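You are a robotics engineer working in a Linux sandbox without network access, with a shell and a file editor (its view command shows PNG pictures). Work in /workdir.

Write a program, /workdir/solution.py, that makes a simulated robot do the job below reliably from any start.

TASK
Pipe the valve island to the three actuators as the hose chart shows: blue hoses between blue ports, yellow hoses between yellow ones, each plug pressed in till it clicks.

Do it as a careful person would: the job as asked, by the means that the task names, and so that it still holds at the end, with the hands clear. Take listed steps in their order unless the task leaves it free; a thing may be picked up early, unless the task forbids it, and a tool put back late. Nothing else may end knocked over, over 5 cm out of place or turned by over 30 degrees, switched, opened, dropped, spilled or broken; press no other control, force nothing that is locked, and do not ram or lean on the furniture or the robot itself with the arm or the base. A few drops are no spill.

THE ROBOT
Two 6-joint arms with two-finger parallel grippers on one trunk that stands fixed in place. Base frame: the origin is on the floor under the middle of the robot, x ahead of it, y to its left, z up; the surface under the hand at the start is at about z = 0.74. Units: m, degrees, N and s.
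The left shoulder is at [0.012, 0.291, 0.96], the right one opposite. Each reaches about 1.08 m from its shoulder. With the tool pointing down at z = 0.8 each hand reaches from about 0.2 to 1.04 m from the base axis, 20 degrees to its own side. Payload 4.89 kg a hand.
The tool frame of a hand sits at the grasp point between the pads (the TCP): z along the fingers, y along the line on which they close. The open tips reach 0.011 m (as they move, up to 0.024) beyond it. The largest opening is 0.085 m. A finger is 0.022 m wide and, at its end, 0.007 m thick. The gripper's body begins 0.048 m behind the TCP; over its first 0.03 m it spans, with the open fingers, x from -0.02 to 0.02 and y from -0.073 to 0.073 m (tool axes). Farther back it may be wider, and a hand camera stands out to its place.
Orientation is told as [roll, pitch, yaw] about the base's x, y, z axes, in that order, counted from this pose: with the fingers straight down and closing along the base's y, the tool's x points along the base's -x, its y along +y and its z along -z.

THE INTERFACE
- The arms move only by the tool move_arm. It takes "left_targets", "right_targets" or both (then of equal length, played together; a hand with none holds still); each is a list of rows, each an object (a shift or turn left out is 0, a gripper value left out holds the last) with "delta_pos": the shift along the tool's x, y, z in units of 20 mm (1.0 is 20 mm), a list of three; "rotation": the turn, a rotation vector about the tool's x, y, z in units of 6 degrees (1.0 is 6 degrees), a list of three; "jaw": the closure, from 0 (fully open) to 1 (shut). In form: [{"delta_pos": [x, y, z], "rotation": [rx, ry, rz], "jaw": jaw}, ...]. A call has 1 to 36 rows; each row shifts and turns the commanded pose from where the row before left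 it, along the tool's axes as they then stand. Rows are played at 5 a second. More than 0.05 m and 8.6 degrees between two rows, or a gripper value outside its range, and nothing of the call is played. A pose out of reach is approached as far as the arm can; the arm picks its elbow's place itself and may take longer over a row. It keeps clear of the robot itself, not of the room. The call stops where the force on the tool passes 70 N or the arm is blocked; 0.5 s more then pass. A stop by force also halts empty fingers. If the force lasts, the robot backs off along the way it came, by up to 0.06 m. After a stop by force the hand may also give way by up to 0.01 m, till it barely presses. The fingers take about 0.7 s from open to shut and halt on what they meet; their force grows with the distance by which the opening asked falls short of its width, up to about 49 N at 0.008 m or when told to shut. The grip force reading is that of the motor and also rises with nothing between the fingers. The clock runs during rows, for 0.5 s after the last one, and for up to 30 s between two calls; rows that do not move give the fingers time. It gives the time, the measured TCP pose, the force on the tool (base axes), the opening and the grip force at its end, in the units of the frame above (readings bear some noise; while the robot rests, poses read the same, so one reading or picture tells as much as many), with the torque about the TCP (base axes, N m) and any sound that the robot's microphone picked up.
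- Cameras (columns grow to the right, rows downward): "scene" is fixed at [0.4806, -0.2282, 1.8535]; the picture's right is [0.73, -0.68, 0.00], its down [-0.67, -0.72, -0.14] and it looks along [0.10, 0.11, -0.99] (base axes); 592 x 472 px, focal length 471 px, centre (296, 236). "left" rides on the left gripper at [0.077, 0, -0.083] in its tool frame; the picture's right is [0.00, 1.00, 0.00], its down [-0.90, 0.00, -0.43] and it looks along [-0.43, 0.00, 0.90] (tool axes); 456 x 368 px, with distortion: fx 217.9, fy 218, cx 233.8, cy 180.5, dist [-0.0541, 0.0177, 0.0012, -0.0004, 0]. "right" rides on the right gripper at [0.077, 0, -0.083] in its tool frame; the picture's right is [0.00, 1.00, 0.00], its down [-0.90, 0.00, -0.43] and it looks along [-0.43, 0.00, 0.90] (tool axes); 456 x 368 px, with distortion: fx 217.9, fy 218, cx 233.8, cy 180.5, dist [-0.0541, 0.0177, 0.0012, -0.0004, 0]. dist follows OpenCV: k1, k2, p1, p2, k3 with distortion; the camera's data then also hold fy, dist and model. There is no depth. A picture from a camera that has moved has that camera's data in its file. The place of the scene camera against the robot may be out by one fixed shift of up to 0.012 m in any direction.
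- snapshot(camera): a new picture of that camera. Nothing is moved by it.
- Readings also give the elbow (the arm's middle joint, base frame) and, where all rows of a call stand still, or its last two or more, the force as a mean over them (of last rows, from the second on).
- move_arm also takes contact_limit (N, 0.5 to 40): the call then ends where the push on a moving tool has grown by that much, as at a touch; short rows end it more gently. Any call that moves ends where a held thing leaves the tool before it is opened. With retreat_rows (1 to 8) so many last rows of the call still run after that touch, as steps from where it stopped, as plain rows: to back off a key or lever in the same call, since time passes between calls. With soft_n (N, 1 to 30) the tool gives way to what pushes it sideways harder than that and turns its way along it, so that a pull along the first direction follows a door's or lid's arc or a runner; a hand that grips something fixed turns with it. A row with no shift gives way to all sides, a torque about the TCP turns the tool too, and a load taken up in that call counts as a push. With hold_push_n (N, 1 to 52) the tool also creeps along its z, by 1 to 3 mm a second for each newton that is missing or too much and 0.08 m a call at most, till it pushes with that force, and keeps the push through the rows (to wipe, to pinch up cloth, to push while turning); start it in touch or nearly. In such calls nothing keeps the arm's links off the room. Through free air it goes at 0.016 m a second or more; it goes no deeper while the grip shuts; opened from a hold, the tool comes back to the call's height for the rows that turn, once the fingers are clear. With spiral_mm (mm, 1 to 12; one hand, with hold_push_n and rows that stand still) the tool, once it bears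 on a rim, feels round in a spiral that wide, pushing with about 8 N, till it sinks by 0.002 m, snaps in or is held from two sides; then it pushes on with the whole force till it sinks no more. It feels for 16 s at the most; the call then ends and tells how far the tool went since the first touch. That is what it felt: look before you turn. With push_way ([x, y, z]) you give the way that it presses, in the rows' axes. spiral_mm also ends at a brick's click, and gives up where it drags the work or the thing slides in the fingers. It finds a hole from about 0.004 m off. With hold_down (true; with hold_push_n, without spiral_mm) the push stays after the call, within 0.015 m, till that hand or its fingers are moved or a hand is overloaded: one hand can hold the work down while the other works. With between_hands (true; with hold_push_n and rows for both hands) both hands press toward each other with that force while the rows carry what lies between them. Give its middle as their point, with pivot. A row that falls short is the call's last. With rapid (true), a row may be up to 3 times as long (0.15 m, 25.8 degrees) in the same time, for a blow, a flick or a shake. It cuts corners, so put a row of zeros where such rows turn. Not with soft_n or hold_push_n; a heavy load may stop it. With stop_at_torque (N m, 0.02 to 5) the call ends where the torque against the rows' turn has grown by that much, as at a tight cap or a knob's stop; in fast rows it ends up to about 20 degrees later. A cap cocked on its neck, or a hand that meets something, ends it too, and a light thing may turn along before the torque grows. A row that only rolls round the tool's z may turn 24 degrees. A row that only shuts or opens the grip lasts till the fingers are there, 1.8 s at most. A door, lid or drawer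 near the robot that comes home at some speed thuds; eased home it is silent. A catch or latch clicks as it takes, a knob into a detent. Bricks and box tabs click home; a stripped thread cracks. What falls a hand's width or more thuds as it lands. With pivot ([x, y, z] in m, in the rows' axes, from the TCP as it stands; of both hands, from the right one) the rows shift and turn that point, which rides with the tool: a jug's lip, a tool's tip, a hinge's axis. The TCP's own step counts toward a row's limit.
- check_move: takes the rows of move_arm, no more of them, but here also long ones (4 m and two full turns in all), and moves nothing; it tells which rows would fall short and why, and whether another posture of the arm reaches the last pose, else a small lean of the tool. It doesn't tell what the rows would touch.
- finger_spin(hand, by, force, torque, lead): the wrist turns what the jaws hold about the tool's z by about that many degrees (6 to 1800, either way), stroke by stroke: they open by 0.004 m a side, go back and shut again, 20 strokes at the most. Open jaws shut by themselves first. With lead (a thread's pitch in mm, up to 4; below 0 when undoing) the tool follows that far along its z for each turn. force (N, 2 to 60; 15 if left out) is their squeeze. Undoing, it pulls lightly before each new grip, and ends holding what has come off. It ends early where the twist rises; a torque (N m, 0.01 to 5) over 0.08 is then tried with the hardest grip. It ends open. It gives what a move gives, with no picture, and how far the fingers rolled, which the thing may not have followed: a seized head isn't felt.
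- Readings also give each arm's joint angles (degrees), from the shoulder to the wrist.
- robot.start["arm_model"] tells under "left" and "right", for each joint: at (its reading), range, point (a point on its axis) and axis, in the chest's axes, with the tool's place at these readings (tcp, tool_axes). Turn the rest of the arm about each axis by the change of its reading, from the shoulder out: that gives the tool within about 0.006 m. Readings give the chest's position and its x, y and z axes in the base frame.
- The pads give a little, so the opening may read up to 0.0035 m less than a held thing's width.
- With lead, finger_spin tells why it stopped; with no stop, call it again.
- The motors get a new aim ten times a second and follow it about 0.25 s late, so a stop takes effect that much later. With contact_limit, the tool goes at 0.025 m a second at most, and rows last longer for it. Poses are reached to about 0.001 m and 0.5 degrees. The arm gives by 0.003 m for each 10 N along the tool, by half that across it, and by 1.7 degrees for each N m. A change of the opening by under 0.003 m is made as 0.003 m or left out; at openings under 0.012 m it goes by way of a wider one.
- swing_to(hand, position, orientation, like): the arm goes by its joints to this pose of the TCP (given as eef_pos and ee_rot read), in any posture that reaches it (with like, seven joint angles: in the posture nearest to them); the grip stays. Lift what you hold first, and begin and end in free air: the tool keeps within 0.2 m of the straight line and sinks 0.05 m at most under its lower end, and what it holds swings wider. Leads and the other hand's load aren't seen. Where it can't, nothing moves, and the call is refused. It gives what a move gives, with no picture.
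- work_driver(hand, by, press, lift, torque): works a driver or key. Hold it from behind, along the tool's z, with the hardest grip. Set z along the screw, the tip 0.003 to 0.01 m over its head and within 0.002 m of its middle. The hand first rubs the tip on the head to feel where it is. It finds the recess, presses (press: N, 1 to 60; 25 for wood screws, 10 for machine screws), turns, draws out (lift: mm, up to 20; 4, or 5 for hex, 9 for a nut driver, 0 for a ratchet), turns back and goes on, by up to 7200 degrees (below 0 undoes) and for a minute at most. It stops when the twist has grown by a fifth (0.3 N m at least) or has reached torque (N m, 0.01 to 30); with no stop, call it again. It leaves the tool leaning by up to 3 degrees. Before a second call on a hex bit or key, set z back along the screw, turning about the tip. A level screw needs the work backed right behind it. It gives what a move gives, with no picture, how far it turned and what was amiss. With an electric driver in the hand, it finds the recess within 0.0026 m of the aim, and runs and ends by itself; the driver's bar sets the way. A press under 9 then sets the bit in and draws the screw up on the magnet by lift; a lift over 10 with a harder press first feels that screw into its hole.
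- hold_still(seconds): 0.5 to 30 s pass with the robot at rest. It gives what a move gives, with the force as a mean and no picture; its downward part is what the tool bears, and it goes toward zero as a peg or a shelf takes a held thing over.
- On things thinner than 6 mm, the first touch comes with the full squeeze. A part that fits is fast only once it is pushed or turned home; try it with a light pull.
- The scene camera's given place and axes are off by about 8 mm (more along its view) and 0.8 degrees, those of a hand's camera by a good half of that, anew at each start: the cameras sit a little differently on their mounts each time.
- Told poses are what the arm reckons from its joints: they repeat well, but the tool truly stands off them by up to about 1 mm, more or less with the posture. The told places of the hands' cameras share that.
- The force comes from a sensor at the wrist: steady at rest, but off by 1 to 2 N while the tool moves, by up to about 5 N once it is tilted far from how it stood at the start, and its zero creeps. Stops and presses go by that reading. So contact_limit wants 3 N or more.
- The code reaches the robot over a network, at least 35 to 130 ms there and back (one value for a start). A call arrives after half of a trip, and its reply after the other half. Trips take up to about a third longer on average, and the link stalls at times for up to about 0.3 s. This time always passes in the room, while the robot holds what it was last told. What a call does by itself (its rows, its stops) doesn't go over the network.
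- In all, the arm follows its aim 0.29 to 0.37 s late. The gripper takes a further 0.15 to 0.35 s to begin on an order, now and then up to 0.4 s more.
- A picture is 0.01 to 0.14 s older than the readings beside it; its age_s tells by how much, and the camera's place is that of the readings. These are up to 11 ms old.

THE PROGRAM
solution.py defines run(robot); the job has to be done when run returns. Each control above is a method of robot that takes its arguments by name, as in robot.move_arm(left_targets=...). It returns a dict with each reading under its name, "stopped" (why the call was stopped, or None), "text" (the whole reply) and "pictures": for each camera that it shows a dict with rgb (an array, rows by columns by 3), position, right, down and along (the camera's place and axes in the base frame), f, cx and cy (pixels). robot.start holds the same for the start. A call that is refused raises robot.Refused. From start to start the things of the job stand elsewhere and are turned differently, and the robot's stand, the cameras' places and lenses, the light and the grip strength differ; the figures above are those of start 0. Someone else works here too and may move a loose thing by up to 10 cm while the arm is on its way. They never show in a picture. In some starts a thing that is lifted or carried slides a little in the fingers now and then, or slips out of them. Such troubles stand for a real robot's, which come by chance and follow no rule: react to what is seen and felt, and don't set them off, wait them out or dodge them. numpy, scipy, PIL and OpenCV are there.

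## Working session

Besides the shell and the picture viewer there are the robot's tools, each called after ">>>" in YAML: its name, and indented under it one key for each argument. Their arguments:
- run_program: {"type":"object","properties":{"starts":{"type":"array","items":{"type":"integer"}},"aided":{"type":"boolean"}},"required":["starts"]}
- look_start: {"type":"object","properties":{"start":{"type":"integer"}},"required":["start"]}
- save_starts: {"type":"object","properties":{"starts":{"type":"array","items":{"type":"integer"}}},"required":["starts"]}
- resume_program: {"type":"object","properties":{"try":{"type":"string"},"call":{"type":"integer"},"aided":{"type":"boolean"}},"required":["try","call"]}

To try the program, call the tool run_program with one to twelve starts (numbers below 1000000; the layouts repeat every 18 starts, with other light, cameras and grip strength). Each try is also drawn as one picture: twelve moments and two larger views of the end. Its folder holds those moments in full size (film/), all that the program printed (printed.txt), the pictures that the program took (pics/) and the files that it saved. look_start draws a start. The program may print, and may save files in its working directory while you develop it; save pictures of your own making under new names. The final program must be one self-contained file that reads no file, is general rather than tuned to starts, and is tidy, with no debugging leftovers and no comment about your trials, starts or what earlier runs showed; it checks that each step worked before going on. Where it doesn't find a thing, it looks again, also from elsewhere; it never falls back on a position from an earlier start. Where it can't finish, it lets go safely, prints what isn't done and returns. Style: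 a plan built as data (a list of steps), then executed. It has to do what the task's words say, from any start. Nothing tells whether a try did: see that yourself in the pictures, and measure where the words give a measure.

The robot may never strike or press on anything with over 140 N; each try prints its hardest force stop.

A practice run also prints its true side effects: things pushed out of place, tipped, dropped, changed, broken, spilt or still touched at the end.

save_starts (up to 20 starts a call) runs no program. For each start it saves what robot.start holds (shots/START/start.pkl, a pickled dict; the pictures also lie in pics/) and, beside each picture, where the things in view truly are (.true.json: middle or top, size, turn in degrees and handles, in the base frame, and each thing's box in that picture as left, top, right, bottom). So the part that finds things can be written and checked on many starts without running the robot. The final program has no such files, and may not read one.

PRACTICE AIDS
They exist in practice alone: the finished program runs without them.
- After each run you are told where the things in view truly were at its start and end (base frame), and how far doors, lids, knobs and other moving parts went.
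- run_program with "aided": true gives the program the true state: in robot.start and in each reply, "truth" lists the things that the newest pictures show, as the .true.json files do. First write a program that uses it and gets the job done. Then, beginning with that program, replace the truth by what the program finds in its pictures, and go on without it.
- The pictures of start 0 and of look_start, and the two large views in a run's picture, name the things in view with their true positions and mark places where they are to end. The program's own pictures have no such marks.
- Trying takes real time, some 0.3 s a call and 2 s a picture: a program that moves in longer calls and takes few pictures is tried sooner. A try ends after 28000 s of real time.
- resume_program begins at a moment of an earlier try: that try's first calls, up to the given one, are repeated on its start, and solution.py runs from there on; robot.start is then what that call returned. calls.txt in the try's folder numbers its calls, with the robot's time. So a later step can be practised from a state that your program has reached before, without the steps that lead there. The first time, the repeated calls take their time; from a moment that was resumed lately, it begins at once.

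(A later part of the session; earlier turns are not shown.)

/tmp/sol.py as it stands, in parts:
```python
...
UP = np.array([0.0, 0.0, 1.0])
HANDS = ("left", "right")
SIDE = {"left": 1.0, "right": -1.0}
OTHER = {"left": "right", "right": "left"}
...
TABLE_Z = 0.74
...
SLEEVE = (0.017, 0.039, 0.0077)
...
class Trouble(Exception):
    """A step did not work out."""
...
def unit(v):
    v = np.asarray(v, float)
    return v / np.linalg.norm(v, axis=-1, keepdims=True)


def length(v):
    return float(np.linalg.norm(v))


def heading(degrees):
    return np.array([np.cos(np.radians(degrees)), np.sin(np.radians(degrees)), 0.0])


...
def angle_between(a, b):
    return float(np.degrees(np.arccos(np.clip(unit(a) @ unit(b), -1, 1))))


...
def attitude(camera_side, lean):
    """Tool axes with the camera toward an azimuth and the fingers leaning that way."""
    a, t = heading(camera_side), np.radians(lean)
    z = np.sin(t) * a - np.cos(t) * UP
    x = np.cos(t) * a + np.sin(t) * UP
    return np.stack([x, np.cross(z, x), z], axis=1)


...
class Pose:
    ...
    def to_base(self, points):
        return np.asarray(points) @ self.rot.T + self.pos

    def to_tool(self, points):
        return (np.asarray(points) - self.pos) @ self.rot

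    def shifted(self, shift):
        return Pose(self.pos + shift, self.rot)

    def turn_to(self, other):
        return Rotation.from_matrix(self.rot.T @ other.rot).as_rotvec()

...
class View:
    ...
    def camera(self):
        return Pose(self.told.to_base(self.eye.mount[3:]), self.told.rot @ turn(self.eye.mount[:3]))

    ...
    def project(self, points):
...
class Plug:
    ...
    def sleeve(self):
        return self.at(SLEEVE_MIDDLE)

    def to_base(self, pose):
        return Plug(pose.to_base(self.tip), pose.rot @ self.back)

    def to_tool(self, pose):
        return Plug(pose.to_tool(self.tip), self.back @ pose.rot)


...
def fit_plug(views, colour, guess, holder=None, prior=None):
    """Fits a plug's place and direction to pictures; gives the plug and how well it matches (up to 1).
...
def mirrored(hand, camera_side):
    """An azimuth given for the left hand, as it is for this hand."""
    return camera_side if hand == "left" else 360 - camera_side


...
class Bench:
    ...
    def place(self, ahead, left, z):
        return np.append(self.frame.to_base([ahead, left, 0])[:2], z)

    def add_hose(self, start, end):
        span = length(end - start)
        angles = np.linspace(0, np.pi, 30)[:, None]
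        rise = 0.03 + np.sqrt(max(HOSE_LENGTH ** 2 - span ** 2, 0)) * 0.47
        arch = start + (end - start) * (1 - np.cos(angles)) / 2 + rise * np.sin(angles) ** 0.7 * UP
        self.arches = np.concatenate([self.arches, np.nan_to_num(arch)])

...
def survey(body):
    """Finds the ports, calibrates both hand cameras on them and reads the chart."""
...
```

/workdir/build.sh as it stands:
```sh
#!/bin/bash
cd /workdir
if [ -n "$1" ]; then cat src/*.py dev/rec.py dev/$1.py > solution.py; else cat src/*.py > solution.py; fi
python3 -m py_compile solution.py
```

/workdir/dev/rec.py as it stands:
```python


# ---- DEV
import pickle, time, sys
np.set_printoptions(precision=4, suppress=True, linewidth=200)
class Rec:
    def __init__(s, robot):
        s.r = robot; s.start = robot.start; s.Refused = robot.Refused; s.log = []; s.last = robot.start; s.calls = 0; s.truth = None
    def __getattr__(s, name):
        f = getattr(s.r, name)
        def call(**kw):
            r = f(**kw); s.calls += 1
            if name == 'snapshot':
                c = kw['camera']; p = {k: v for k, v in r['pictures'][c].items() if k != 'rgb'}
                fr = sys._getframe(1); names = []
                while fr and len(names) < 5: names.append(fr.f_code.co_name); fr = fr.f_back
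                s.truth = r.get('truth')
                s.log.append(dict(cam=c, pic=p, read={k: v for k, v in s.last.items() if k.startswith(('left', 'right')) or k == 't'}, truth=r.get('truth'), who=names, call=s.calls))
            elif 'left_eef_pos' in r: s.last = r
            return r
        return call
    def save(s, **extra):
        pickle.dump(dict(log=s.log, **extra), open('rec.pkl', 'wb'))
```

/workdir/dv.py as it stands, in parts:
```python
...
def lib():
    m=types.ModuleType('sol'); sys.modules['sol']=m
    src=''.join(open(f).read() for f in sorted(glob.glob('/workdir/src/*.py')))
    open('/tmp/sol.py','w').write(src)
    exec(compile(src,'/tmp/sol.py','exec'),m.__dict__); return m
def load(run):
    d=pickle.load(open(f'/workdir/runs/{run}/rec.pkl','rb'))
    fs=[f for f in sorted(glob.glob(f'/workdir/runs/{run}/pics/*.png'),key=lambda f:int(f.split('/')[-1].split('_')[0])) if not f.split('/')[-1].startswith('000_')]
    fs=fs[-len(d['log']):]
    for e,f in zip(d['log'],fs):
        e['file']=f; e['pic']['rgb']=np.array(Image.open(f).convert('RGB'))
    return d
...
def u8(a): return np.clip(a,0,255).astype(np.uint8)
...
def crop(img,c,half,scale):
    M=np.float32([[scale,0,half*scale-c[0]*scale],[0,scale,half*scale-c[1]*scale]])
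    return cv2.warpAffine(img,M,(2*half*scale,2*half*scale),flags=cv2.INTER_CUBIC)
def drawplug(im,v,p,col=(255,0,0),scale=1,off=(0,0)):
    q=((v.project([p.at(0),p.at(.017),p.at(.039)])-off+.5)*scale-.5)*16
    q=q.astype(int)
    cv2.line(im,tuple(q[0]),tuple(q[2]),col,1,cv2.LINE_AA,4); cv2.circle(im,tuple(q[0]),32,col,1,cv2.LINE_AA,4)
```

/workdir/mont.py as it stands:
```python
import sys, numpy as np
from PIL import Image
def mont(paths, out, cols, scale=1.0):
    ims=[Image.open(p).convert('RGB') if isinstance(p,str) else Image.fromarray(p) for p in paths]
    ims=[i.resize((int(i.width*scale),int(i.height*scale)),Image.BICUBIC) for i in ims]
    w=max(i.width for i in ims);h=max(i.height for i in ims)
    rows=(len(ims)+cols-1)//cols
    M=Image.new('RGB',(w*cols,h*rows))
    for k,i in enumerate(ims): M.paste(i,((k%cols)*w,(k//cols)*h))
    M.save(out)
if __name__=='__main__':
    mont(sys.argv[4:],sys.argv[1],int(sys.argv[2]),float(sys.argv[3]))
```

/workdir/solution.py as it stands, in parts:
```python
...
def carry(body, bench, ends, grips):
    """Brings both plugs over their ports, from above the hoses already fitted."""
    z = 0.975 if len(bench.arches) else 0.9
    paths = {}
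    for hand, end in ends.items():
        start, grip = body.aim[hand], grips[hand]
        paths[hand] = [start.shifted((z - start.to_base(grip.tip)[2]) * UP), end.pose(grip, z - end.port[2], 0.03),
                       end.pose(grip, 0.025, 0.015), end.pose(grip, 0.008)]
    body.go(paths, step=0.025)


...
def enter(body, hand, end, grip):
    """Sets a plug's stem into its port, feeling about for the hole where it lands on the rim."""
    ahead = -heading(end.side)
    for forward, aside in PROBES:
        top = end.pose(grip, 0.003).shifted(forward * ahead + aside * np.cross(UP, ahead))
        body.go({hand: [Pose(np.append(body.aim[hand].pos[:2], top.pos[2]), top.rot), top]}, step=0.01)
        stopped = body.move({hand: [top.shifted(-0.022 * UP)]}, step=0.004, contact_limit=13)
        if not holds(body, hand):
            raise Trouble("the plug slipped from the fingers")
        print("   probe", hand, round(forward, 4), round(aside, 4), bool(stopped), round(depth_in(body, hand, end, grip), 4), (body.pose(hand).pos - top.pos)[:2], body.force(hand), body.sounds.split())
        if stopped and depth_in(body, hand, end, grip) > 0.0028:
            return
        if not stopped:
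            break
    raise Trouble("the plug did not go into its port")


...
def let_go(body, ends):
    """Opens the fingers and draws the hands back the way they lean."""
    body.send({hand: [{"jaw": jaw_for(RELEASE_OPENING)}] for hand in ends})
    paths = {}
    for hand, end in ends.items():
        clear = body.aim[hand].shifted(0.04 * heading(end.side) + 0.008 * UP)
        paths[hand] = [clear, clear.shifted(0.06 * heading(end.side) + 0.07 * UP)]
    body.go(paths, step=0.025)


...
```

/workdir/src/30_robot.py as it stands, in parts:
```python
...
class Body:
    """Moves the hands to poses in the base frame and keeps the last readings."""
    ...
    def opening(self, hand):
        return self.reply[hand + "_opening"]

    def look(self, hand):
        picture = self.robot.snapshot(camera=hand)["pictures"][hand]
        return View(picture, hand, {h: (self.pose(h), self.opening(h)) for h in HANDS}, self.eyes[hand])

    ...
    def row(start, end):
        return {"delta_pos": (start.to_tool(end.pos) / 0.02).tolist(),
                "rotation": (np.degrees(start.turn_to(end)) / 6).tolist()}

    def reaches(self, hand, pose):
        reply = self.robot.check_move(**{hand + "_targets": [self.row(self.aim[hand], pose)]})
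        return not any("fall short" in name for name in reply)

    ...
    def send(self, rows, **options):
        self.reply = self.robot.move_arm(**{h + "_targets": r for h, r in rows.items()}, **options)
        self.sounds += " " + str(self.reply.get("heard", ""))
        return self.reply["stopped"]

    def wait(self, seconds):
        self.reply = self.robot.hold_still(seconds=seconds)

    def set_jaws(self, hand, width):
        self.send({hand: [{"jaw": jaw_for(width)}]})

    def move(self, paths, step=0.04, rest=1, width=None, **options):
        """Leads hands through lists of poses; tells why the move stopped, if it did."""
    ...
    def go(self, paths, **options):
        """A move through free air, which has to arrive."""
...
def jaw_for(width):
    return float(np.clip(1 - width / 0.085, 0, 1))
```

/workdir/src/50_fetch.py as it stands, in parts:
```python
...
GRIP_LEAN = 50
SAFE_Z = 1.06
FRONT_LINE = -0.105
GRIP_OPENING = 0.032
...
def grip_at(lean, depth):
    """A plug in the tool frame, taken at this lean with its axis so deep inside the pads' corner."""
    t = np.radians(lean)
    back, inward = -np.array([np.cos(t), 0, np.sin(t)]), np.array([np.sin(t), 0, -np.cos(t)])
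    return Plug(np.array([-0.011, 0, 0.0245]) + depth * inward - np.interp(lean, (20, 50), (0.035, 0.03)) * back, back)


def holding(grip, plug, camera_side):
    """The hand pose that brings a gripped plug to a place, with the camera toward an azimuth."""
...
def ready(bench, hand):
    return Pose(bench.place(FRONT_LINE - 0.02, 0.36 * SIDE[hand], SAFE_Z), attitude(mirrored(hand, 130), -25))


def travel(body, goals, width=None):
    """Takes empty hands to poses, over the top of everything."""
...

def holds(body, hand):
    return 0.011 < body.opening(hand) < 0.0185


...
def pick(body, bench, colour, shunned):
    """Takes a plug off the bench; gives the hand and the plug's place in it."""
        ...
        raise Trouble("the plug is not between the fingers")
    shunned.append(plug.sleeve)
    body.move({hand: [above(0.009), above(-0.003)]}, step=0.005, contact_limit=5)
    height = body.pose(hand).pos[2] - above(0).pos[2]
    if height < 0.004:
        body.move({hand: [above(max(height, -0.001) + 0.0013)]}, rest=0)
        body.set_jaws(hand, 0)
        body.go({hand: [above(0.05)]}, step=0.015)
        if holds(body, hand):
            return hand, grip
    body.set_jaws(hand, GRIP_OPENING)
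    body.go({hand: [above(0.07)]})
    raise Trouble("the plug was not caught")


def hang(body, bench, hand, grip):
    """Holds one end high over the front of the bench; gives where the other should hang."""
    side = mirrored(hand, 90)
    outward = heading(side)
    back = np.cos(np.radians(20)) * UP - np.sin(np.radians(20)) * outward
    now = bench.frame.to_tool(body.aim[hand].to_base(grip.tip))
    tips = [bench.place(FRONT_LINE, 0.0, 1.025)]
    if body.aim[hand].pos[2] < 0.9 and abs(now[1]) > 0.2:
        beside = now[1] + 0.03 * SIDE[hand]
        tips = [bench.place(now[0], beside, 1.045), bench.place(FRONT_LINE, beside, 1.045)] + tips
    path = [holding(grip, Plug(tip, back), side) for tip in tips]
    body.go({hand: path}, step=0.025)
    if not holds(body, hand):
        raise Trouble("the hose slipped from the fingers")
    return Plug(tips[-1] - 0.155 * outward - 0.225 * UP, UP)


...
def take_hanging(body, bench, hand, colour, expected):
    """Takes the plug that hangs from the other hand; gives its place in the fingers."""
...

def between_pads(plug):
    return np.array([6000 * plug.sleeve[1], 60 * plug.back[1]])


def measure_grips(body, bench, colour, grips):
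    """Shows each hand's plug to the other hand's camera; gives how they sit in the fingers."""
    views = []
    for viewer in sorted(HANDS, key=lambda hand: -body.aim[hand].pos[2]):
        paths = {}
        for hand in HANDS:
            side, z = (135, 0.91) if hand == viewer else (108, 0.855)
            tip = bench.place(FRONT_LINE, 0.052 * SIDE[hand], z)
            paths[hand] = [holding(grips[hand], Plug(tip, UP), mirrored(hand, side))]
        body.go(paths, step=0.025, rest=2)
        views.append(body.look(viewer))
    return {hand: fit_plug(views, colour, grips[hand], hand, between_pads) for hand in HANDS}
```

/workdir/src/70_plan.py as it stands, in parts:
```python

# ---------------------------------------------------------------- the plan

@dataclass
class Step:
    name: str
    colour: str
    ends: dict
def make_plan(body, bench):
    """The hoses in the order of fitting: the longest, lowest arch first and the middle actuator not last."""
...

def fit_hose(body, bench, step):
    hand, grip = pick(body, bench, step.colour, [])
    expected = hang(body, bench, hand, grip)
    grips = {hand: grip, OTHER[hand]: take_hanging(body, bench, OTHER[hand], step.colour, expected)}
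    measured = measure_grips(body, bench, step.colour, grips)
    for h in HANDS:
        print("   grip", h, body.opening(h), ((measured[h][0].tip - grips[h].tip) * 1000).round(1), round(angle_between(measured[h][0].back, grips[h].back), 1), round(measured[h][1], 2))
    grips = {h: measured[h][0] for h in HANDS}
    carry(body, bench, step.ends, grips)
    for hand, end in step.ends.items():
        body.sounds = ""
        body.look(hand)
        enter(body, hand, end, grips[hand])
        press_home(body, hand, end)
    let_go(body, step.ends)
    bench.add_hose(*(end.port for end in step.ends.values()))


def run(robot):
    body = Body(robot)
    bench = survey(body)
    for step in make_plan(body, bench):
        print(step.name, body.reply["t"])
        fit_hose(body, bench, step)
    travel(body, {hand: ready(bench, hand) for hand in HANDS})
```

```bash
cd /workdir && python3 - <<'E'
p='/workdir/src/30_robot.py'; s=open(p).read()
s=s.replace('''    def look(self, hand):
        picture = self.robot.snapshot(camera=hand)["pictures"][hand]
''','''    def call(self, control, **arguments):
        reply = getattr(self.robot, control)(**arguments)
        self.sounds += " " + str(reply.get("heard") or "")
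        return reply

    def look(self, hand):
        picture = self.call("snapshot", camera=hand)["pictures"][hand]
''')
s=s.replace('''self.robot.check_move(**{hand + "_targets": [self.row(self.aim[hand], pose)]})''','''self.call("check_move", **{hand + "_targets": [self.row(self.aim[hand], pose)]})''')
s=s.replace('''        self.reply = self.robot.move_arm(**{h + "_targets": r for h, r in rows.items()}, **options)
        self.sounds += " " + str(self.reply.get("heard", ""))
''','''        self.reply = self.call("move_arm", **{h + "_targets": r for h, r in rows.items()}, **options)
''')
s=s.replace('''    def wait(self, seconds):
        self.reply = self.robot.hold_still(seconds=seconds)

''','')
open(p,'w').write(s)

p='/workdir/src/50_fetch.py'; s=open(p).read()
s=s.replace('''def holds(body, hand):
    return 0.011 < body.opening(hand) < 0.0185
''','''def holds_hose(body, hand):
    return 0.003 < body.opening(hand) < 0.0185


def holds_plug(body, hand):
    return 0.011 < body.opening(hand) < 0.0185
''')
s=s.replace('''        if holds(body, hand):
            return hand, grip''','''        if holds_plug(body, hand):
            return hand, grip''')
s=s.replace('''    if not holds(body, hand):
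        raise Trouble("the hose slipped''','''    if not holds_hose(body, hand):
        raise Trouble("the hose slipped''')
s=s.replace('''    if not holds(body, hand):
        body.set_jaws(hand, 0.04)''','''    if not holds_plug(body, hand):
        body.set_jaws(hand, 0.04)''')
i=s.index('def between_pads')
s=s[:i]+'''def between_pads(plug):
    return np.array([6000 * plug.sleeve[1], 60 * plug.back[1]])


def own_sight(view, colour, grip):
    """Where the tip of a held plug seems to be to the hand's own camera, which cannot judge its distance."""
    sight = unit(grip.sleeve - view.hands[view.hand][0].to_tool(view.camera.pos))

    def at_same_distance(plug):
        return np.append(between_pads(plug), 20000 * (plug.sleeve - grip.sleeve) @ sight)

    return fit_plug([view], colour, grip, view.hand, at_same_distance)[0].tip


def show_plugs(body, bench, grips):
    """Shows each hand's plug from the side to the other hand's camera; gives each camera's picture."""
    views = {}
    for viewer in sorted(HANDS, key=lambda hand: -body.aim[hand].pos[2]):
        paths = {}
        for hand in HANDS:
            side, ahead, left, z = (180, -0.005, 0.033, 0.912) if hand == viewer else (114, 0, 0.04, 0.862)
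            tip = bench.place(FRONT_LINE + ahead, left * SIDE[hand], z)
            paths[hand] = [holding(grips[hand], Plug(tip, UP), mirrored(hand, side))]
        body.go(paths, step=0.025, rest=2)
        views[viewer] = body.look(viewer)
    return views


def fit_to_press(grip):
    """Whether a plug sits so in the fingers that it can be pressed in without their touching the port."""
    corner = (np.array([0.011, 0, 0.0245]) - grip.tip) @ grip.back
    return angle_between(grip.back, grip_at(GRIP_LEAN, 0).back) < 14 and 0.0095 < corner < 0.026


def drop_end(body, bench, hand, grips):
    """Lets one end go, so high that it comes to hang from the other hand."""
    body.go({h: [holding(grips[h], Plug(bench.place(FRONT_LINE, 0.07 * SIDE[h], 1.0), UP), mirrored(h, 105))]
             for h in HANDS}, step=0.025)
    body.set_jaws(hand, 0.04)
    del grips[hand]
    body.go({hand: [body.aim[hand].shifted(0.12 * heading(mirrored(hand, 105)))]})


def measure_grips(body, bench, colour, grips):
    """Corrects the grips by sight; gives how each tip then looks to its own hand's camera."""
    views = show_plugs(body, bench, grips)
    sights, poor = {}, []
    for hand in HANDS:
        seen, match = fit_plug([views[OTHER[hand]]], colour, grips[hand], hand, between_pads)
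        print("   grip", hand, body.opening(hand), ((seen.tip - grips[hand].tip) * 1000).round(1), round(angle_between(seen.back, grips[hand].back), 1), round(match, 2))
        if match > 0.75 and holds_plug(body, hand) and fit_to_press(seen):
            grips[hand], sights[hand] = seen, own_sight(views[hand], colour, seen)
        else:
            poor.append(hand)
    if poor:
        if all(holds_hose(body, hand) for hand in HANDS):
            drop_end(body, bench, min(poor, key=list(grips).index), grips)
        raise Trouble("a plug sits badly in the fingers")
    return sights


def fetch(body, bench, colour, grips, shunned):
    """Gets one end of a hose into each hand that is still empty."""
    if not grips:
        hand, grips[hand] = pick(body, bench, colour, shunned)
    if len(grips) == 1:
        hand = next(iter(grips))
        expected = hang(body, bench, hand, grips[hand])
        grips[OTHER[hand]] = take_hanging(body, bench, OTHER[hand], colour, expected)
'''
open(p,'w').write(s)
E
cat > src/60_plug_in.py <<'E'


# -------------------------------------------------------- pressing the plugs in

RELEASE_OPENING = 0.025
# Where to feel for a hole, as steps (ahead, aside) from where it should be.
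PROBES = [(0.0, 0.0)] + [(radius * np.cos(a), radius * np.sin(a)) for radius, count in ((0.0022, 6), (0.0043, 10))
                         for a in sorted(np.arange(count) * 2 * np.pi / count, key=lambda a: -abs(np.cos(a)))]


@dataclass
class End:
    """One end of a hose: its port, the azimuth from which a hand comes to it, and how far it has got."""
    port: np.ndarray
    side: float
    entered: bool = False
    snapped: bool = False
    unloaded: np.ndarray = None

    def pose(self, grip, height, back=0.0):
        return holding(grip, Plug(self.port + height * UP + back * heading(self.side), UP), self.side)


def carry(body, bench, colour, ends, grips, sights):
    """Brings both plugs over their ports, from above the hoses already fitted."""
    z = 0.975 if len(bench.arches) else 0.9
    paths = {}
    for hand, end in ends.items():
        start, grip = body.aim[hand], grips[hand]
        paths[hand] = [start.shifted((z - start.to_base(grip.tip)[2]) * UP), end.pose(grip, z - end.port[2], 0.03),
                       end.pose(grip, 0.025, 0.015), end.pose(grip, 0.014)]
    body.go(paths, step=0.025, rest=3)
    for hand, end in ends.items():
        end.unloaded = body.force(hand)
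        moved = own_sight(body.look(hand), colour, grips[hand]) - sights[hand]
        print("   hover", hand, body.opening(hand), (1000 * moved).round(1), end.unloaded)
        if not holds_plug(body, hand) or length(moved) > 0.003:
            raise Trouble("a plug has slid in the fingers")


def enter(body, hand, end, grip):
    """Sets a plug's stem into its port, feeling about for the hole where it lands on the rim."""
    ahead = -heading(end.side)
    body.sounds = ""
    for forward, aside in PROBES:
        top = end.pose(grip, 0.003).shifted(forward * ahead + aside * np.cross(UP, ahead))
        body.go({hand: [Pose(np.append(body.aim[hand].pos[:2], top.pos[2]), top.rot), top]}, step=0.01)
        stopped = body.move({hand: [top.shifted(-0.026 * UP)]}, step=0.004, contact_limit=13)
        depth = end.port[2] - body.pose(hand).to_base(grip.tip)[2]
        end.snapped = "snap" in body.sounds
        print("   probe", hand, round(forward, 4), round(aside, 4), round(depth, 4), (1000 * (body.pose(hand).pos - top.pos) @ np.array([ahead, np.cross(UP, ahead)]).T).round(1), body.sounds.split())
        if not holds_plug(body, hand) or not (stopped or end.snapped):
            break
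        if end.snapped or depth > 0.003:
            end.entered = True
            return
    raise Trouble("a plug did not go into its port")


def push(body, hand, end, most, travel):
    """Pushes straight down, giving way to side loads, till the snap, a force or a travel is reached."""
    start = body.pose(hand)
    for _ in range(10):
        force = body.force(hand) - end.unloaded
        if "snap" in body.sounds or force[2] > most or start.pos[2] - body.pose(hand).pos[2] > travel:
            break
        down = np.clip(0.00055 * (most + 3 - force[2]), 0.002, 0.006)
        body.move({hand: [body.aim[hand].shifted(0.00015 * force * [1, 1, 0] - down * UP)]}, step=0.003, rest=2)
        print("    push", hand[0], body.opening(hand), (1000 * (body.pose(hand).pos - start.pos)).round(1), (body.force(hand) - end.unloaded).round(0), body.sounds.split())
    body.move({hand: [body.pose(hand)]})
    end.snapped = "snap" in body.sounds


def take_neck(body, hand, end):
    """Moves the grip from the sleeve of an entered plug to the crimp just over it."""
    rot, height = attitude(end.side, GRIP_LEAN - 90), SLEEVE[1] - 0.005
    for _ in range(3):
        body.set_jaws(hand, RELEASE_OPENING)
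        body.go({hand: [Pose(end.port + height * UP - rot @ [0.011, 0, 0.0245], rot)]}, step=0.015)
        body.set_jaws(hand, 0)
        if not holds_plug(body, hand):
            break
        height += 0.003
    if holds_plug(body, hand) or not holds_hose(body, hand):
        raise Trouble("a plug does not stand in its port")


def press_home(body, ends):
    """Presses the entered plugs till they snap: by the sleeve, and where that is not enough by its shoulder."""
    for by_neck, most in ((False, 32), (True, 58)):
        for hand, end in ends.items():
            if not end.snapped:
                body.sounds = ""
                if by_neck:
                    take_neck(body, hand, end)
                push(body, hand, end, most, 0.011)
    if not all(end.snapped for end in ends.values()):
        raise Trouble("a plug did not snap home")


def let_go(body, ends):
    """Opens the fingers and draws the hands back the way they lean."""
    body.send({hand: [{"jaw": jaw_for(RELEASE_OPENING)}] for hand in ends})
    paths = {}
    for hand, end in ends.items():
        clear = body.aim[hand].shifted(0.04 * heading(end.side) + 0.008 * UP)
        paths[hand] = [clear, clear.shifted(0.06 * heading(end.side) + 0.07 * UP)]
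    body.go(paths, step=0.025)


def unplug(body, hand, end, grips):
    """Draws a plug out of its port again, by its sleeve."""
    if not holds_plug(body, hand):
        grips[hand] = grip_at(GRIP_LEAN, 0.0105)
        body.set_jaws(hand, RELEASE_OPENING)
        body.move({hand: [end.pose(grips[hand], -0.01)]}, step=0.015)
        body.set_jaws(hand, 0)
    body.move({hand: [body.aim[hand].shifted(0.04 * UP)]}, step=0.004)
    end.entered = end.snapped = False


def regroup(body, bench, ends, grips):
    """After a mishap, brings the plugs still held back over the front of the bench and frees the other hand."""
    for hand, end in ends.items():
        if end.entered:
            unplug(body, hand, end, grips)
    for hand in [hand for hand in grips if not holds_hose(body, hand)]:
        del grips[hand]
        body.set_jaws(hand, RELEASE_OPENING)
    lifts, returns = {}, {}
    for hand in HANDS:
        start = body.aim[hand]
        if hand not in grips:
            lifts[hand] = [start.shifted(max(SAFE_Z - start.pos[2], 0) * UP)]
            returns[hand] = [ready(bench, hand)]
        elif bench.frame.to_tool(start.to_base(grips[hand].tip))[0] > FRONT_LINE + 0.05:
            z = 0.98 if len(grips) == 2 else 1.08
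            lifts[hand] = [start.shifted((z - start.to_base(grips[hand].tip)[2]) * UP)]
            tip = bench.place(FRONT_LINE, 0.06 * SIDE[hand], z)
            returns[hand] = [holding(grips[hand], Plug(tip, UP), mirrored(hand, 114))]
    for paths in (lifts, returns):
        if paths:
            body.move(paths, step=0.025)
            body.aim.update({hand: body.pose(hand) for hand in paths})


def put_down(body, bench, grips):
    """Lays what the hands hold on the front of the bench."""
    if grips:
        body.move({hand: [holding(grip, Plug(bench.place(FRONT_LINE, 0.12 * SIDE[hand], TABLE_Z + 0.02), UP),
                                  mirrored(hand, 100))] for hand, grip in grips.items()}, step=0.02)
        body.send({hand: [{"jaw": jaw_for(GRIP_OPENING)}] for hand in grips})
        grips.clear()
E
python3 - <<'E'
p='/workdir/src/70_plan.py'; s=open(p).read()
i=s.index('def fit_hose')
s=s[:i]+'''def fit_hose(body, bench, step):
    """Carries out one step of the plan, going over it again after a mishap; tells whether it worked."""
    grips, shunned = {}, []
    for _ in range(ATTEMPTS):
        try:
            fetch(body, bench, step.colour, grips, shunned)
            sights = measure_grips(body, bench, step.colour, grips)
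            carry(body, bench, step.colour, step.ends, grips, sights)
            for hand, end in step.ends.items():
                enter(body, hand, end, grips[hand])
            press_home(body, step.ends)
        except Trouble as trouble:
            print(f"{step.name}: {trouble}", body.robot.calls)
            regroup(body, bench, step.ends, grips)
        else:
            let_go(body, step.ends)
            bench.add_hose(*(end.port for end in step.ends.values()))
            return True
    put_down(body, bench, grips)
    return False


def run(robot):
    body = Body(robot)
    bench = survey(body)
    for step in make_plan(body, bench):
        print(step.name, body.reply["t"], body.robot.calls)
        if not fit_hose(body, bench, step):
            print(f"not done: {step.name}")
            break
    travel(body, {hand: ready(bench, hand) for hand in HANDS})
'''
s=s.replace('''# ---------------------------------------------------------------- the plan

''','''# ---------------------------------------------------------------- the plan

ATTEMPTS = 4


''')
open(p,'w').write(s)
E
cat > t4.py <<'E'
from dv import *
S=lib(); d=load('015_start0'); V=views(S,d)
g={'left':S.grip_at(50,.0105),'right':S.grip_at(50,.007)}
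for h,a,b in (('left',22,24),('right',21,23)):
    print(g[h].tip*1000,S.own_sight(V[a],'yellow',g[h])*1000,S.own_sight(V[b],'yellow',g[h])*1000, S.fit_to_press(g[h]))
E
python3 t4.py; sed -i 's/while fr and len(names) < 5/while fr and len(names) < 6/' dev/rec.py; ./build.sh main
```

```text
[16.3271  0.     40.7321] [21.1942  0.0428 36.9352] [19.1339  0.292  39.2094] True
[13.6459  0.     42.9818] [12.337   0.024  42.5621] [15.4315  0.2028 39.3477] True
```

```bash
cd /workdir && python3 - <<'E'
p='/workdir/src/50_fetch.py'; s=open(p).read()
i=s.index('def own_sight'); j=s.index('def show_plugs')
s=s[:i]+'''def slide(view, colour, grip):
    """How far a held plug seems to its own hand's camera to sit back along its axis, and how well it matches."""
    def on_axis(plug):
        return np.append(20000 * np.cross(plug.sleeve - grip.sleeve, grip.back), 600 * (plug.back - grip.back))

    seen, match = fit_plug([view], colour, grip, view.hand, on_axis)
    return np.array([(seen.tip - grip.tip) @ grip.back, match])


'''+s[j:]
s=s.replace("own_sight(views[hand], colour, seen)","slide(views[hand], colour, seen)").replace("gives how each tip then looks to its own hand's camera","gives how each plug then looks to its own hand's camera")
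open(p,'w').write(s)
p='/workdir/src/60_plug_in.py'; s=open(p).read()
s=s.replace('''        moved = own_sight(body.look(hand), colour, grips[hand]) - sights[hand]
        print("   hover", hand, body.opening(hand), (1000 * moved).round(1), end.unloaded)
        if not holds_plug(body, hand) or length(moved) > 0.003:
''','''        slid, better = slide(body.look(hand), colour, grips[hand]) - sights[hand]
        print("   hover", hand, body.opening(hand), round(1000 * slid, 1), round(better, 2), sights[hand], end.unloaded)
        if not holds_plug(body, hand) or abs(slid) > 0.0015 or better < -0.15:
''')
open(p,'w').write(s)
E
sed -i 's/S.own_sight/S.slide/g' t4.py; python3 t4.py;  ./build.sh main
```

```text
[16.3271  0.     40.7321] [ -0.5023 898.3055] [ -0.8625 915.4612] True
[13.6459  0.     42.9818] [  1.2451 980.9258] [  1.4369 933.8808] True
```

>>> run_program:
  starts: [0]
  aided: true

```text
start 0: the program ran to its end; ended at 263 s after 180 calls; force stops 0; side effects: none; picture: runs/016_start0/film.png
truly, at the start (base frame, m): blue air hose middle [0.522, 0.093, 0.744]; blue hose plug middle [0.518, -0.095, 0.747], turned -180.0 degrees; blue hose plug middle [0.517, 0.281, 0.747], turned 0.0 degrees; blue air hose middle [0.564, 0.089, 0.744]; blue hose plug middle [0.562, -0.099, 0.747], turned -179.0 degrees; blue hose plug middle [0.557, 0.277, 0.747], turned 1.0 degrees; blue air hose middle [0.657, 0.063, 0.744]; blue hose plug middle [0.639, -0.124, 0.747], turned 176.0 degrees; blue hose plug middle [0.665, 0.251, 0.747], turned -4.0 degrees; yellow air hose middle [0.511, -0.395, 0.744]; yellow hose plug middle [0.507, -0.207, 0.747], turned 0.0 degrees; yellow hose plug middle [0.505, -0.583, 0.747], turned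 180.0 degrees; yellow air hose middle [0.563, -0.422, 0.744]; yellow hose plug middle [0.555, -0.235, 0.747], turned 1.0 degrees; yellow hose plug middle [0.562, -0.611, 0.747], turned -179.0 degrees; yellow air hose middle [0.63, -0.397, 0.744]
truly, at the end (base frame, m): blue air hose middle [0.507, 0.094, 0.744]; blue hose plug middle [0.518, -0.094, 0.747], turned -170.0 degrees; blue hose plug middle [0.517, 0.281, 0.747], turned -10.0 degrees; blue air hose middle [0.564, 0.089, 0.744]; blue hose plug middle [0.562, -0.099, 0.747], turned -179.0 degrees; blue hose plug middle [0.557, 0.277, 0.747], turned 1.0 degrees; blue air hose middle [0.662, 0.063, 0.744]; blue hose plug middle [0.639, -0.123, 0.747], turned 171.0 degrees; blue hose plug middle [0.665, 0.251, 0.747], turned -2.0 degrees; yellow air hose middle [0.511, -0.395, 0.744]; yellow hose plug middle [0.507, -0.207, 0.747], turned 0.0 degrees; yellow hose plug middle [0.505, -0.583, 0.747], turned 180.0 degrees; yellow air hose middle [0.563, -0.422, 0.744]; yellow hose plug middle [0.555, -0.235, 0.747], turned 1.0 degrees; yellow air hose middle [0.604, -0.035, 0.75]; yellow hose plug middle [0.541, 0.114, 0.75], turned 55.0 degrees
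yellow hose of valve 3 46.0 54
   grip left 0.0139 [-1.1  0.1  3.7] 2.7 0.95
   grip right 0.0158 [ 0.6  0.  -1.7] 1.6 0.73
yellow hose of valve 3: a plug sits badly in the fingers 82
   grip left 0.0139 [ 0.8  0.  -0.3] 1.9 0.86
   grip right 0.0158 [0.5 0.  0.3] 1.6 0.73
yellow hose of valve 3: a plug sits badly in the fingers 100
   grip left 0.0139 [-0.  -0.  -0.2] 0.1 0.85
   grip right 0.0155 [ 1.  -0.1 -1.5] 1.9 0.79
   hover right 0.0155 0.0 -0.02 [0.0003 0.911 ] [-0.7  0.2  0.4]
   hover left 0.0139 -0.3 0.06 [-0.0004  0.8844] [-0.5 -1.   0.5]
   probe right 0.0 0.0 0.0005 [0.9 0.4] []
   probe right 0.0022 0.0 0.0004 [0.3 0.2] []
   probe right -0.0022 0.0 0.0043 [0.1 0.4] []
   probe left 0.0 0.0 0.0016 [-0.7 -0.6] []
   probe left 0.0022 0.0 0.0 [-0.4  1.3] []
   probe left -0.0022 0.0 0.004 [ 1.1 -0.5] []
    push r 0.0155 [-0.4  0.  -0.2] [-2.  1. 13.] []
    push r 0.0155 [-0.2 -0.1 -2.2] [-2.  0. 21.] []
    push r 0.0155 [-0.3  0.1 -4. ] [-3. -0. 30.] []
    push r 0.0155 [ 0.1 -0.2 -5.3] [-3.  0. 34.] []
    push l 0.0139 [ 0.1  0.2 -0.1] [-4. -1. 12.] []
    push l 0.0139 [-0.1  0.4 -0.5] [-4. -0. 22.] []
    push l 0.0139 [-0.2  0.7 -0.9] [-2. -2. 32.] []
    push r 0.005 [ 0.1  0.1 -0.2] [-1.  0. 15.] []
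    push r 0.005 [ 0.1  0.4 -0.4] [-2.  0. 27.] []
    push r 0.005 [ 0.3  0.4 -1. ] [-3.  0. 39.] []
    push r 0.005 [-0.1  0.5 -1.5] [-2.  2. 48.] []
    push r 0.005 [-0.9  0.6 -1.7] [-3.  1. 62.] []
    push l 0.0079 [-0.1  0.3  0. ] [-2.  0.  9.] []
    push l 0.0079 [ 0.   0.5 -0.1] [-3.  0. 20.] []
    push l 0.0079 [-0.1  0.9 -0.2] [-5.  1. 31.] []
    push l 0.0079 [-0.2  1.3 -0.4] [-3.  1. 41.] []
    push l 0.0079 [ 0.   2.  -0.8] [-3.  2. 52.] []
    push l 0.0079 [ 0.1  2.5 -1.1] [-4.  3. 60.] []
yellow hose of valve 3: a plug did not snap home 158
   grip left 0.0139 [0.9 0.1 0.2] 3.1 0.83
   grip right 0.0155 [0.1 0.1 0.8] 2.6 0.48
yellow hose of valve 3: a plug sits badly in the fingers 175
not done: yellow hose of valve 3
```

```bash
cd /workdir && cat > t4.py <<'E'
from dv import *
import sys
S=lib(); d=load(sys.argv[1]); V=views(S,d)
ims=[]
for i,v in enumerate(V):
  if v.e['who'][1]=='show_plugs':
    h=S.OTHER[v.hand]; g=S.grip_at(50,.0105 if v.hands[h][1]<.0145 else .007)
    f,m=S.fit_plug([v],'yellow',g,h,S.between_pads)
    p=f.to_base(v.hands[h][0]); c=v.project(p.sleeve); sc=4
    im=crop(u8(v.rgb*1.2),c,38,sc); off=c-38+.5-.5/sc
    drawplug(im,v,p,(255,0,0),sc,off)
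    cv2.putText(im,f'{i} {h} {m:.2f}',(4,16),0,.5,(255,0,255),1)
    ims.append(im)
mont(ims,'v/a.png',4,1.0)
E
python3 t4.py 016_start0
```

```text
Traceback (most recent call last):
  File "/workdir/t4.py", line 14, in <module>
    mont(ims,'v/a.png',4,1.0)
    ~~~~^^^^^^^^^^^^^^^^^^^^^
  File "/workdir/mont.py", line 6, in mont
    w=max(i.width for i in ims);h=max(i.height for i in ims)
ValueError: max() iterable argument is empty
```

View /workdir/v/a.png

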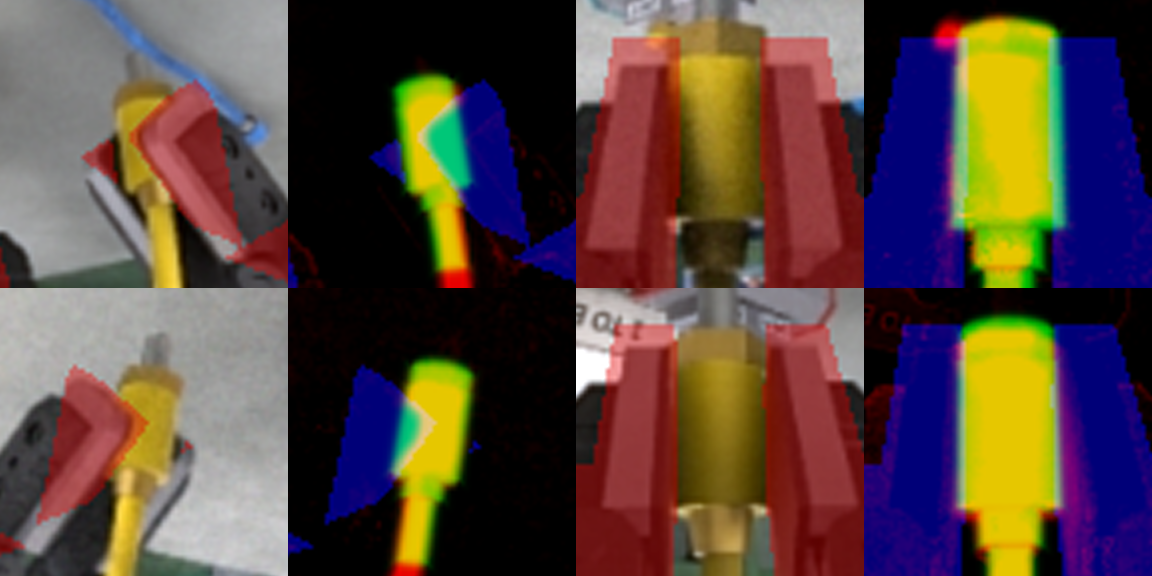

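```bash
cd /workdir && sed -i "s/v.e\['who'\]\[1\]=='show_plugs'/'show_plugs' in v.e['who']/" t4.py && rm v/a.png && python3 t4.py 016_start0
```

```text
(no output)
```

View /workdir/v/a.png

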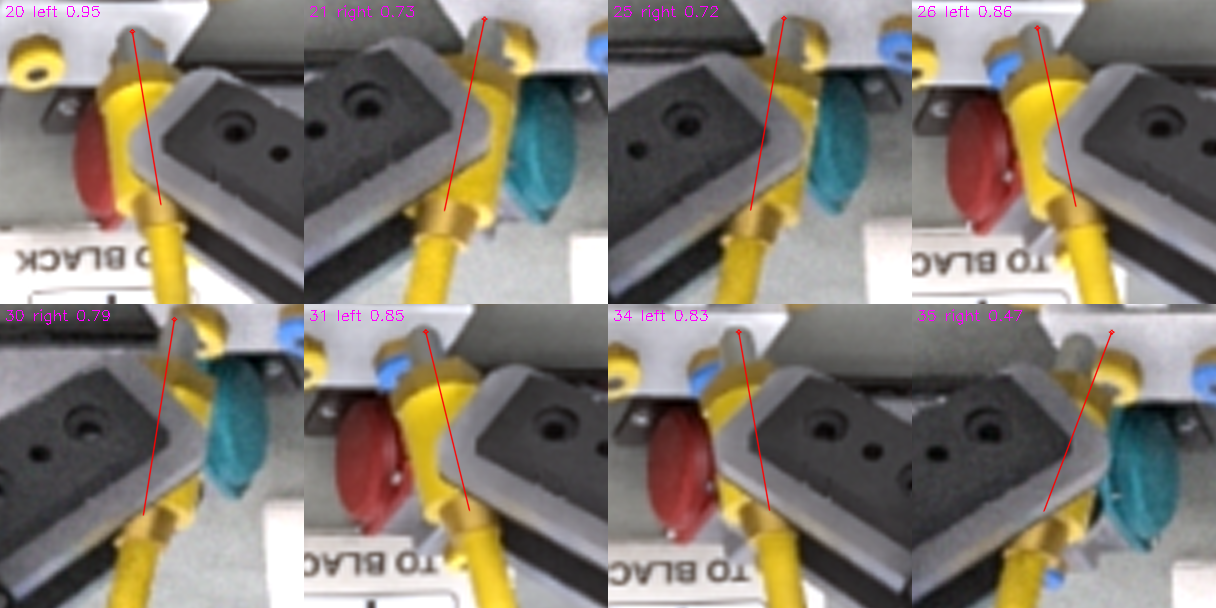

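```bash
cd /workdir && cat > dev/look.py <<'E'
def run(robot):
    robot=Rec(robot); body=Body(robot)
    for h in HANDS:
        body.look(h); print(h, body.pose(h).pos, body.opening(h), body.force(h), body.reply[h+'_ft_torque'])
    body.call('snapshot',camera='scene')
    print([(t['name'],t['centre']) for t in robot.truth if 'yellow' in t['name']])
    robot.log.pop()
    robot.save()
E
./build.sh look; sed -n '118,160p' runs/016_start0/calls.txt | tr '\n' ';' | sed 's/ s move_arm//g'
```

```text
118 158.4 s snapshot;119 160.0;120 161.5;121 162.8;122 164.3;123 165.6;124 167.2;125 168.7;126 170.3;127 171.6;128 173.1;129 174.4;130 176.0;131 177.8;132 179.5;133 181.2;134 182.5;135 183.6;136 185.3;137 187.0;138 188.7;139 189.8;140 191.1;141 192.4;142 193.9;143 195.6;144 197.3;145 199.1;146 200.8;147 202.5;148 203.6;149 205.3;150 206.6;151 208.1;152 209.8;153 211.5;154 213.2;155 214.9;156 216.6;157 218.1;158 219.2;159 220.5;160 221.8;
```

>>> resume_program:
  try: "016_start0"
  call: 158
  aided: true

```text
start 0: the program ran to its end; ended at 220 s after 3 calls; force stops 0; side effects: ai hose yellow2 a is still touched; ai hose yellow2 b is still touched; ai hose yellow2 is still touched; picture: runs/017_start0/film.png
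truly, at the start (base frame, m): blue air hose middle [0.522, 0.093, 0.744]; blue hose plug middle [0.518, -0.095, 0.747], turned -180.0 degrees; blue hose plug middle [0.517, 0.281, 0.747], turned 0.0 degrees; blue air hose middle [0.564, 0.089, 0.744]; blue hose plug middle [0.562, -0.099, 0.747], turned -179.0 degrees; blue hose plug middle [0.557, 0.277, 0.747], turned 1.0 degrees; blue air hose middle [0.657, 0.063, 0.744]; blue hose plug middle [0.639, -0.124, 0.747], turned 176.0 degrees; blue hose plug middle [0.665, 0.251, 0.747], turned -4.0 degrees; yellow air hose middle [0.511, -0.395, 0.744]; yellow hose plug middle [0.507, -0.207, 0.747], turned 0.0 degrees; yellow hose plug middle [0.505, -0.583, 0.747], turned 180.0 degrees; yellow air hose middle [0.563, -0.422, 0.744]; yellow hose plug middle [0.555, -0.235, 0.747], turned 1.0 degrees; yellow hose plug middle [0.562, -0.611, 0.747], turned -179.0 degrees; yellow air hose middle [0.63, -0.397, 0.744]
truly, at the end (base frame, m): blue air hose middle [0.522, 0.093, 0.744]; blue hose plug middle [0.518, -0.095, 0.747], turned -180.0 degrees; blue hose plug middle [0.517, 0.281, 0.747], turned 0.0 degrees; blue air hose middle [0.564, 0.089, 0.744]; blue hose plug middle [0.562, -0.099, 0.747], turned -179.0 degrees; blue hose plug middle [0.557, 0.277, 0.747], turned 1.0 degrees; blue air hose middle [0.657, 0.063, 0.744]; blue hose plug middle [0.639, -0.124, 0.747], turned 176.0 degrees; blue hose plug middle [0.665, 0.251, 0.747], turned -4.0 degrees; yellow air hose middle [0.511, -0.395, 0.744]; yellow hose plug middle [0.507, -0.207, 0.747], turned 0.0 degrees; yellow hose plug middle [0.505, -0.583, 0.747], turned 180.0 degrees; yellow air hose middle [0.563, -0.422, 0.744]; yellow hose plug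 middle [0.555, -0.235, 0.747], turned 1.0 degrees; yellow hose plug middle [0.562, -0.611, 0.747], turned -179.0 degrees; yellow air hose middle [0.743, -0.13, 0.89]
left [0.7777 0.0125 0.879 ] 0.0079 [-1.7  0.5 -2.4] [0.19, 0.26, 0.03]
right [ 0.6793 -0.2443  0.8562] 0.005 [-2.3  1.5  0.4] [0.0, 0.02, 0.01]
[('yellow air hose', [0.511, -0.395, 0.744]), ('yellow hose plug', [0.507, -0.207, 0.747]), ('yellow hose plug', [0.505, -0.583, 0.747]), ('yellow air hose', [0.563, -0.422, 0.744]), ('yellow hose plug', [0.555, -0.235, 0.747]), ('yellow hose plug', [0.562, -0.611, 0.747]), ('yellow air hose', [0.743, -0.13, 0.89])]
```

```bash
cd /workdir && ls runs/017_start0/pics | grep png; cat > t5.py <<'E'
from dv import *
S=lib(); d=load('016_start0'); e=d['eyes']
import glob
fs=sorted(glob.glob('runs/017_start0/pics/*.png'))
L=[f for f in fs if 'left' in f][-1]; R=[f for f in fs if 'right' in f][-1]; Sc=[f for f in fs if 'scene' in f][-1]
im=lambda f:np.array(Image.open(f).convert('RGB'))
mont([crop(im(L),(234,175),65,3),crop(im(R),(234,175),65,3),crop(im(Sc),(330,200),65,3)],'v/a.png',3)
E
rm v/a.png; python3 t5.py
```

```text
189_left.png
190_right.png
191_scene.png
```

View /workdir/v/a.png

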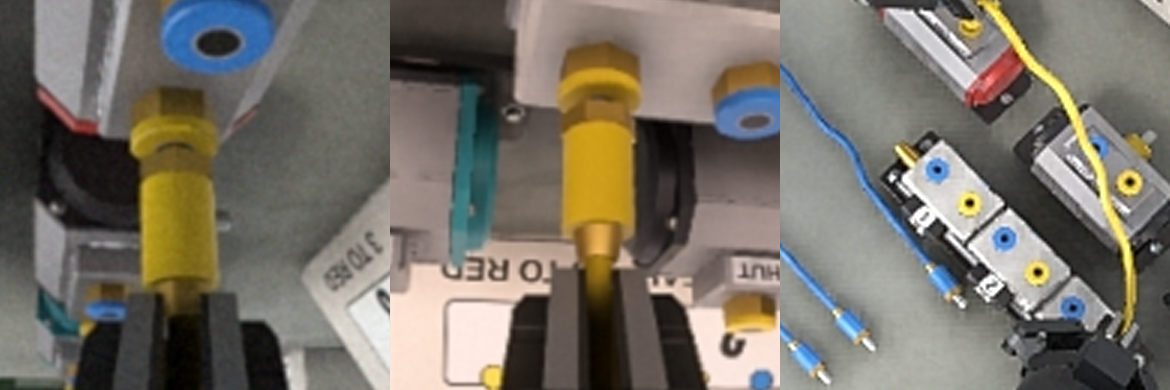

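```bash
cd /workdir && cat > t5.py <<'E'
from dv import *
S=lib(); d0=load('016_start0')
d=pickle.load(open('runs/017_start0/rec.pkl','rb'))
for e,f in zip(d['log'],('189_left','190_right')): e['pic']['rgb']=np.array(Image.open(f'runs/017_start0/pics/{f}.png').convert('RGB'))
d['eyes']=d0['eyes']; V=views(S,d); P=d0['ports']; ims=[]
print(P[1,0,1],P[0,2,1])
for v,port in zip(V,(P[1,0,1],P[0,2,1])):
    c=v.project(port+.018*S.UP); sc=6; off=c-45+.5-.5/sc
    im=crop(u8(v.rgb*1.2),c,45,sc)
    a=np.linspace(0,6.283,40)
    def ring(z,r,col):
        q=((v.project(port+np.c_[r*np.cos(a),r*np.sin(a),0*a+z])-off+.5)*sc-.5)*16
        cv2.polylines(im,[q.astype(np.int32)],True,col,1,cv2.LINE_AA,4)
    ring(0,.009,(255,0,0))
    dep=.005 if v.hand=='left' else .012
    for s,r in ((.012,.0075),(.017,.0072),(.039,.0072),(.0445,.0036)): ring(s-dep,r,(0,0,255))
    ims.append(im)
mont(ims,'v/a.png',2)
E
rm v/a.png; python3 t5.py
```

```text
[0.7804 0.0021 0.8241] [ 0.6881 -0.2429  0.7959]
```

View /workdir/v/a.png

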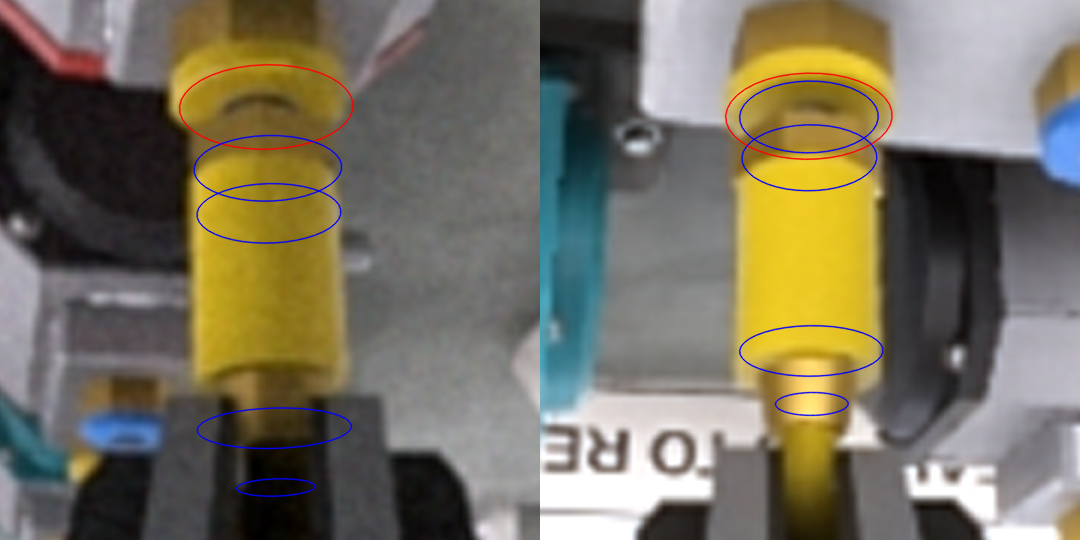

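```bash
cd /workdir && cat > dev/press1.py <<'E'
def run(robot):
    robot=Rec(robot); body=Body(robot)
    ends={'left':End(np.array([0.7804,0.0021,0.8241]),102),'right':End(np.array([0.6881,-0.2429,0.7959]),190)}
    for hand,end in ends.items():
        body.sounds=''
        rot=attitude(end.side,-40)
        body.set_jaws(hand,.025)
        body.go({hand:[Pose(end.port+.032*UP-rot@[.011,0,.0245],rot)]},rest=3)
        F0=body.force(hand); T0=np.array(body.reply[hand+'_ft_torque'])
        body.set_jaws(hand,0); start=body.pose(hand)
        A=np.array([-heading(end.side),np.cross(UP,-heading(end.side)),UP])
        def show(tag):
            F=body.force(hand)-F0; T=np.array(body.reply[hand+'_ft_torque'])-T0
            M=T+np.cross(body.pose(hand).pos-(end.port-.0045*UP),F)
            print(hand[0],tag,body.opening(hand),(A@(body.pose(hand).pos-start.pos)*1000).round(1),'rot',np.degrees(A@start.rot@start.turn_to(body.pose(hand))).round(1),'F',(A@F).round(1),'M',(A@M).round(2),body.sounds.split())
            return A@F
        show('shut')
        for i in range(8):
            body.move({hand:[body.aim[hand].shifted(-.004*UP)]},step=.003,rest=3)
            F=show('down')
            if 'snap' in body.sounds or F[2]>38: break
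        for d in ((1,0),(1,0),(-1,0),(-1,0),(-1,0),(-1,0),(-1,0),(-1,0),(2,0),(0,1),(0,1),(0,-1),(0,-1),(0,-1),(0,-1)):
            if 'snap' in body.sounds: break
            body.move({hand:[body.aim[hand].shifted(.001*np.array(d)@A[:2])]},step=.003,rest=3)
            show(d)
        body.move({hand:[body.pose(hand)]}); show('off')
E
./build.sh press1
```

```text
(no output)
```

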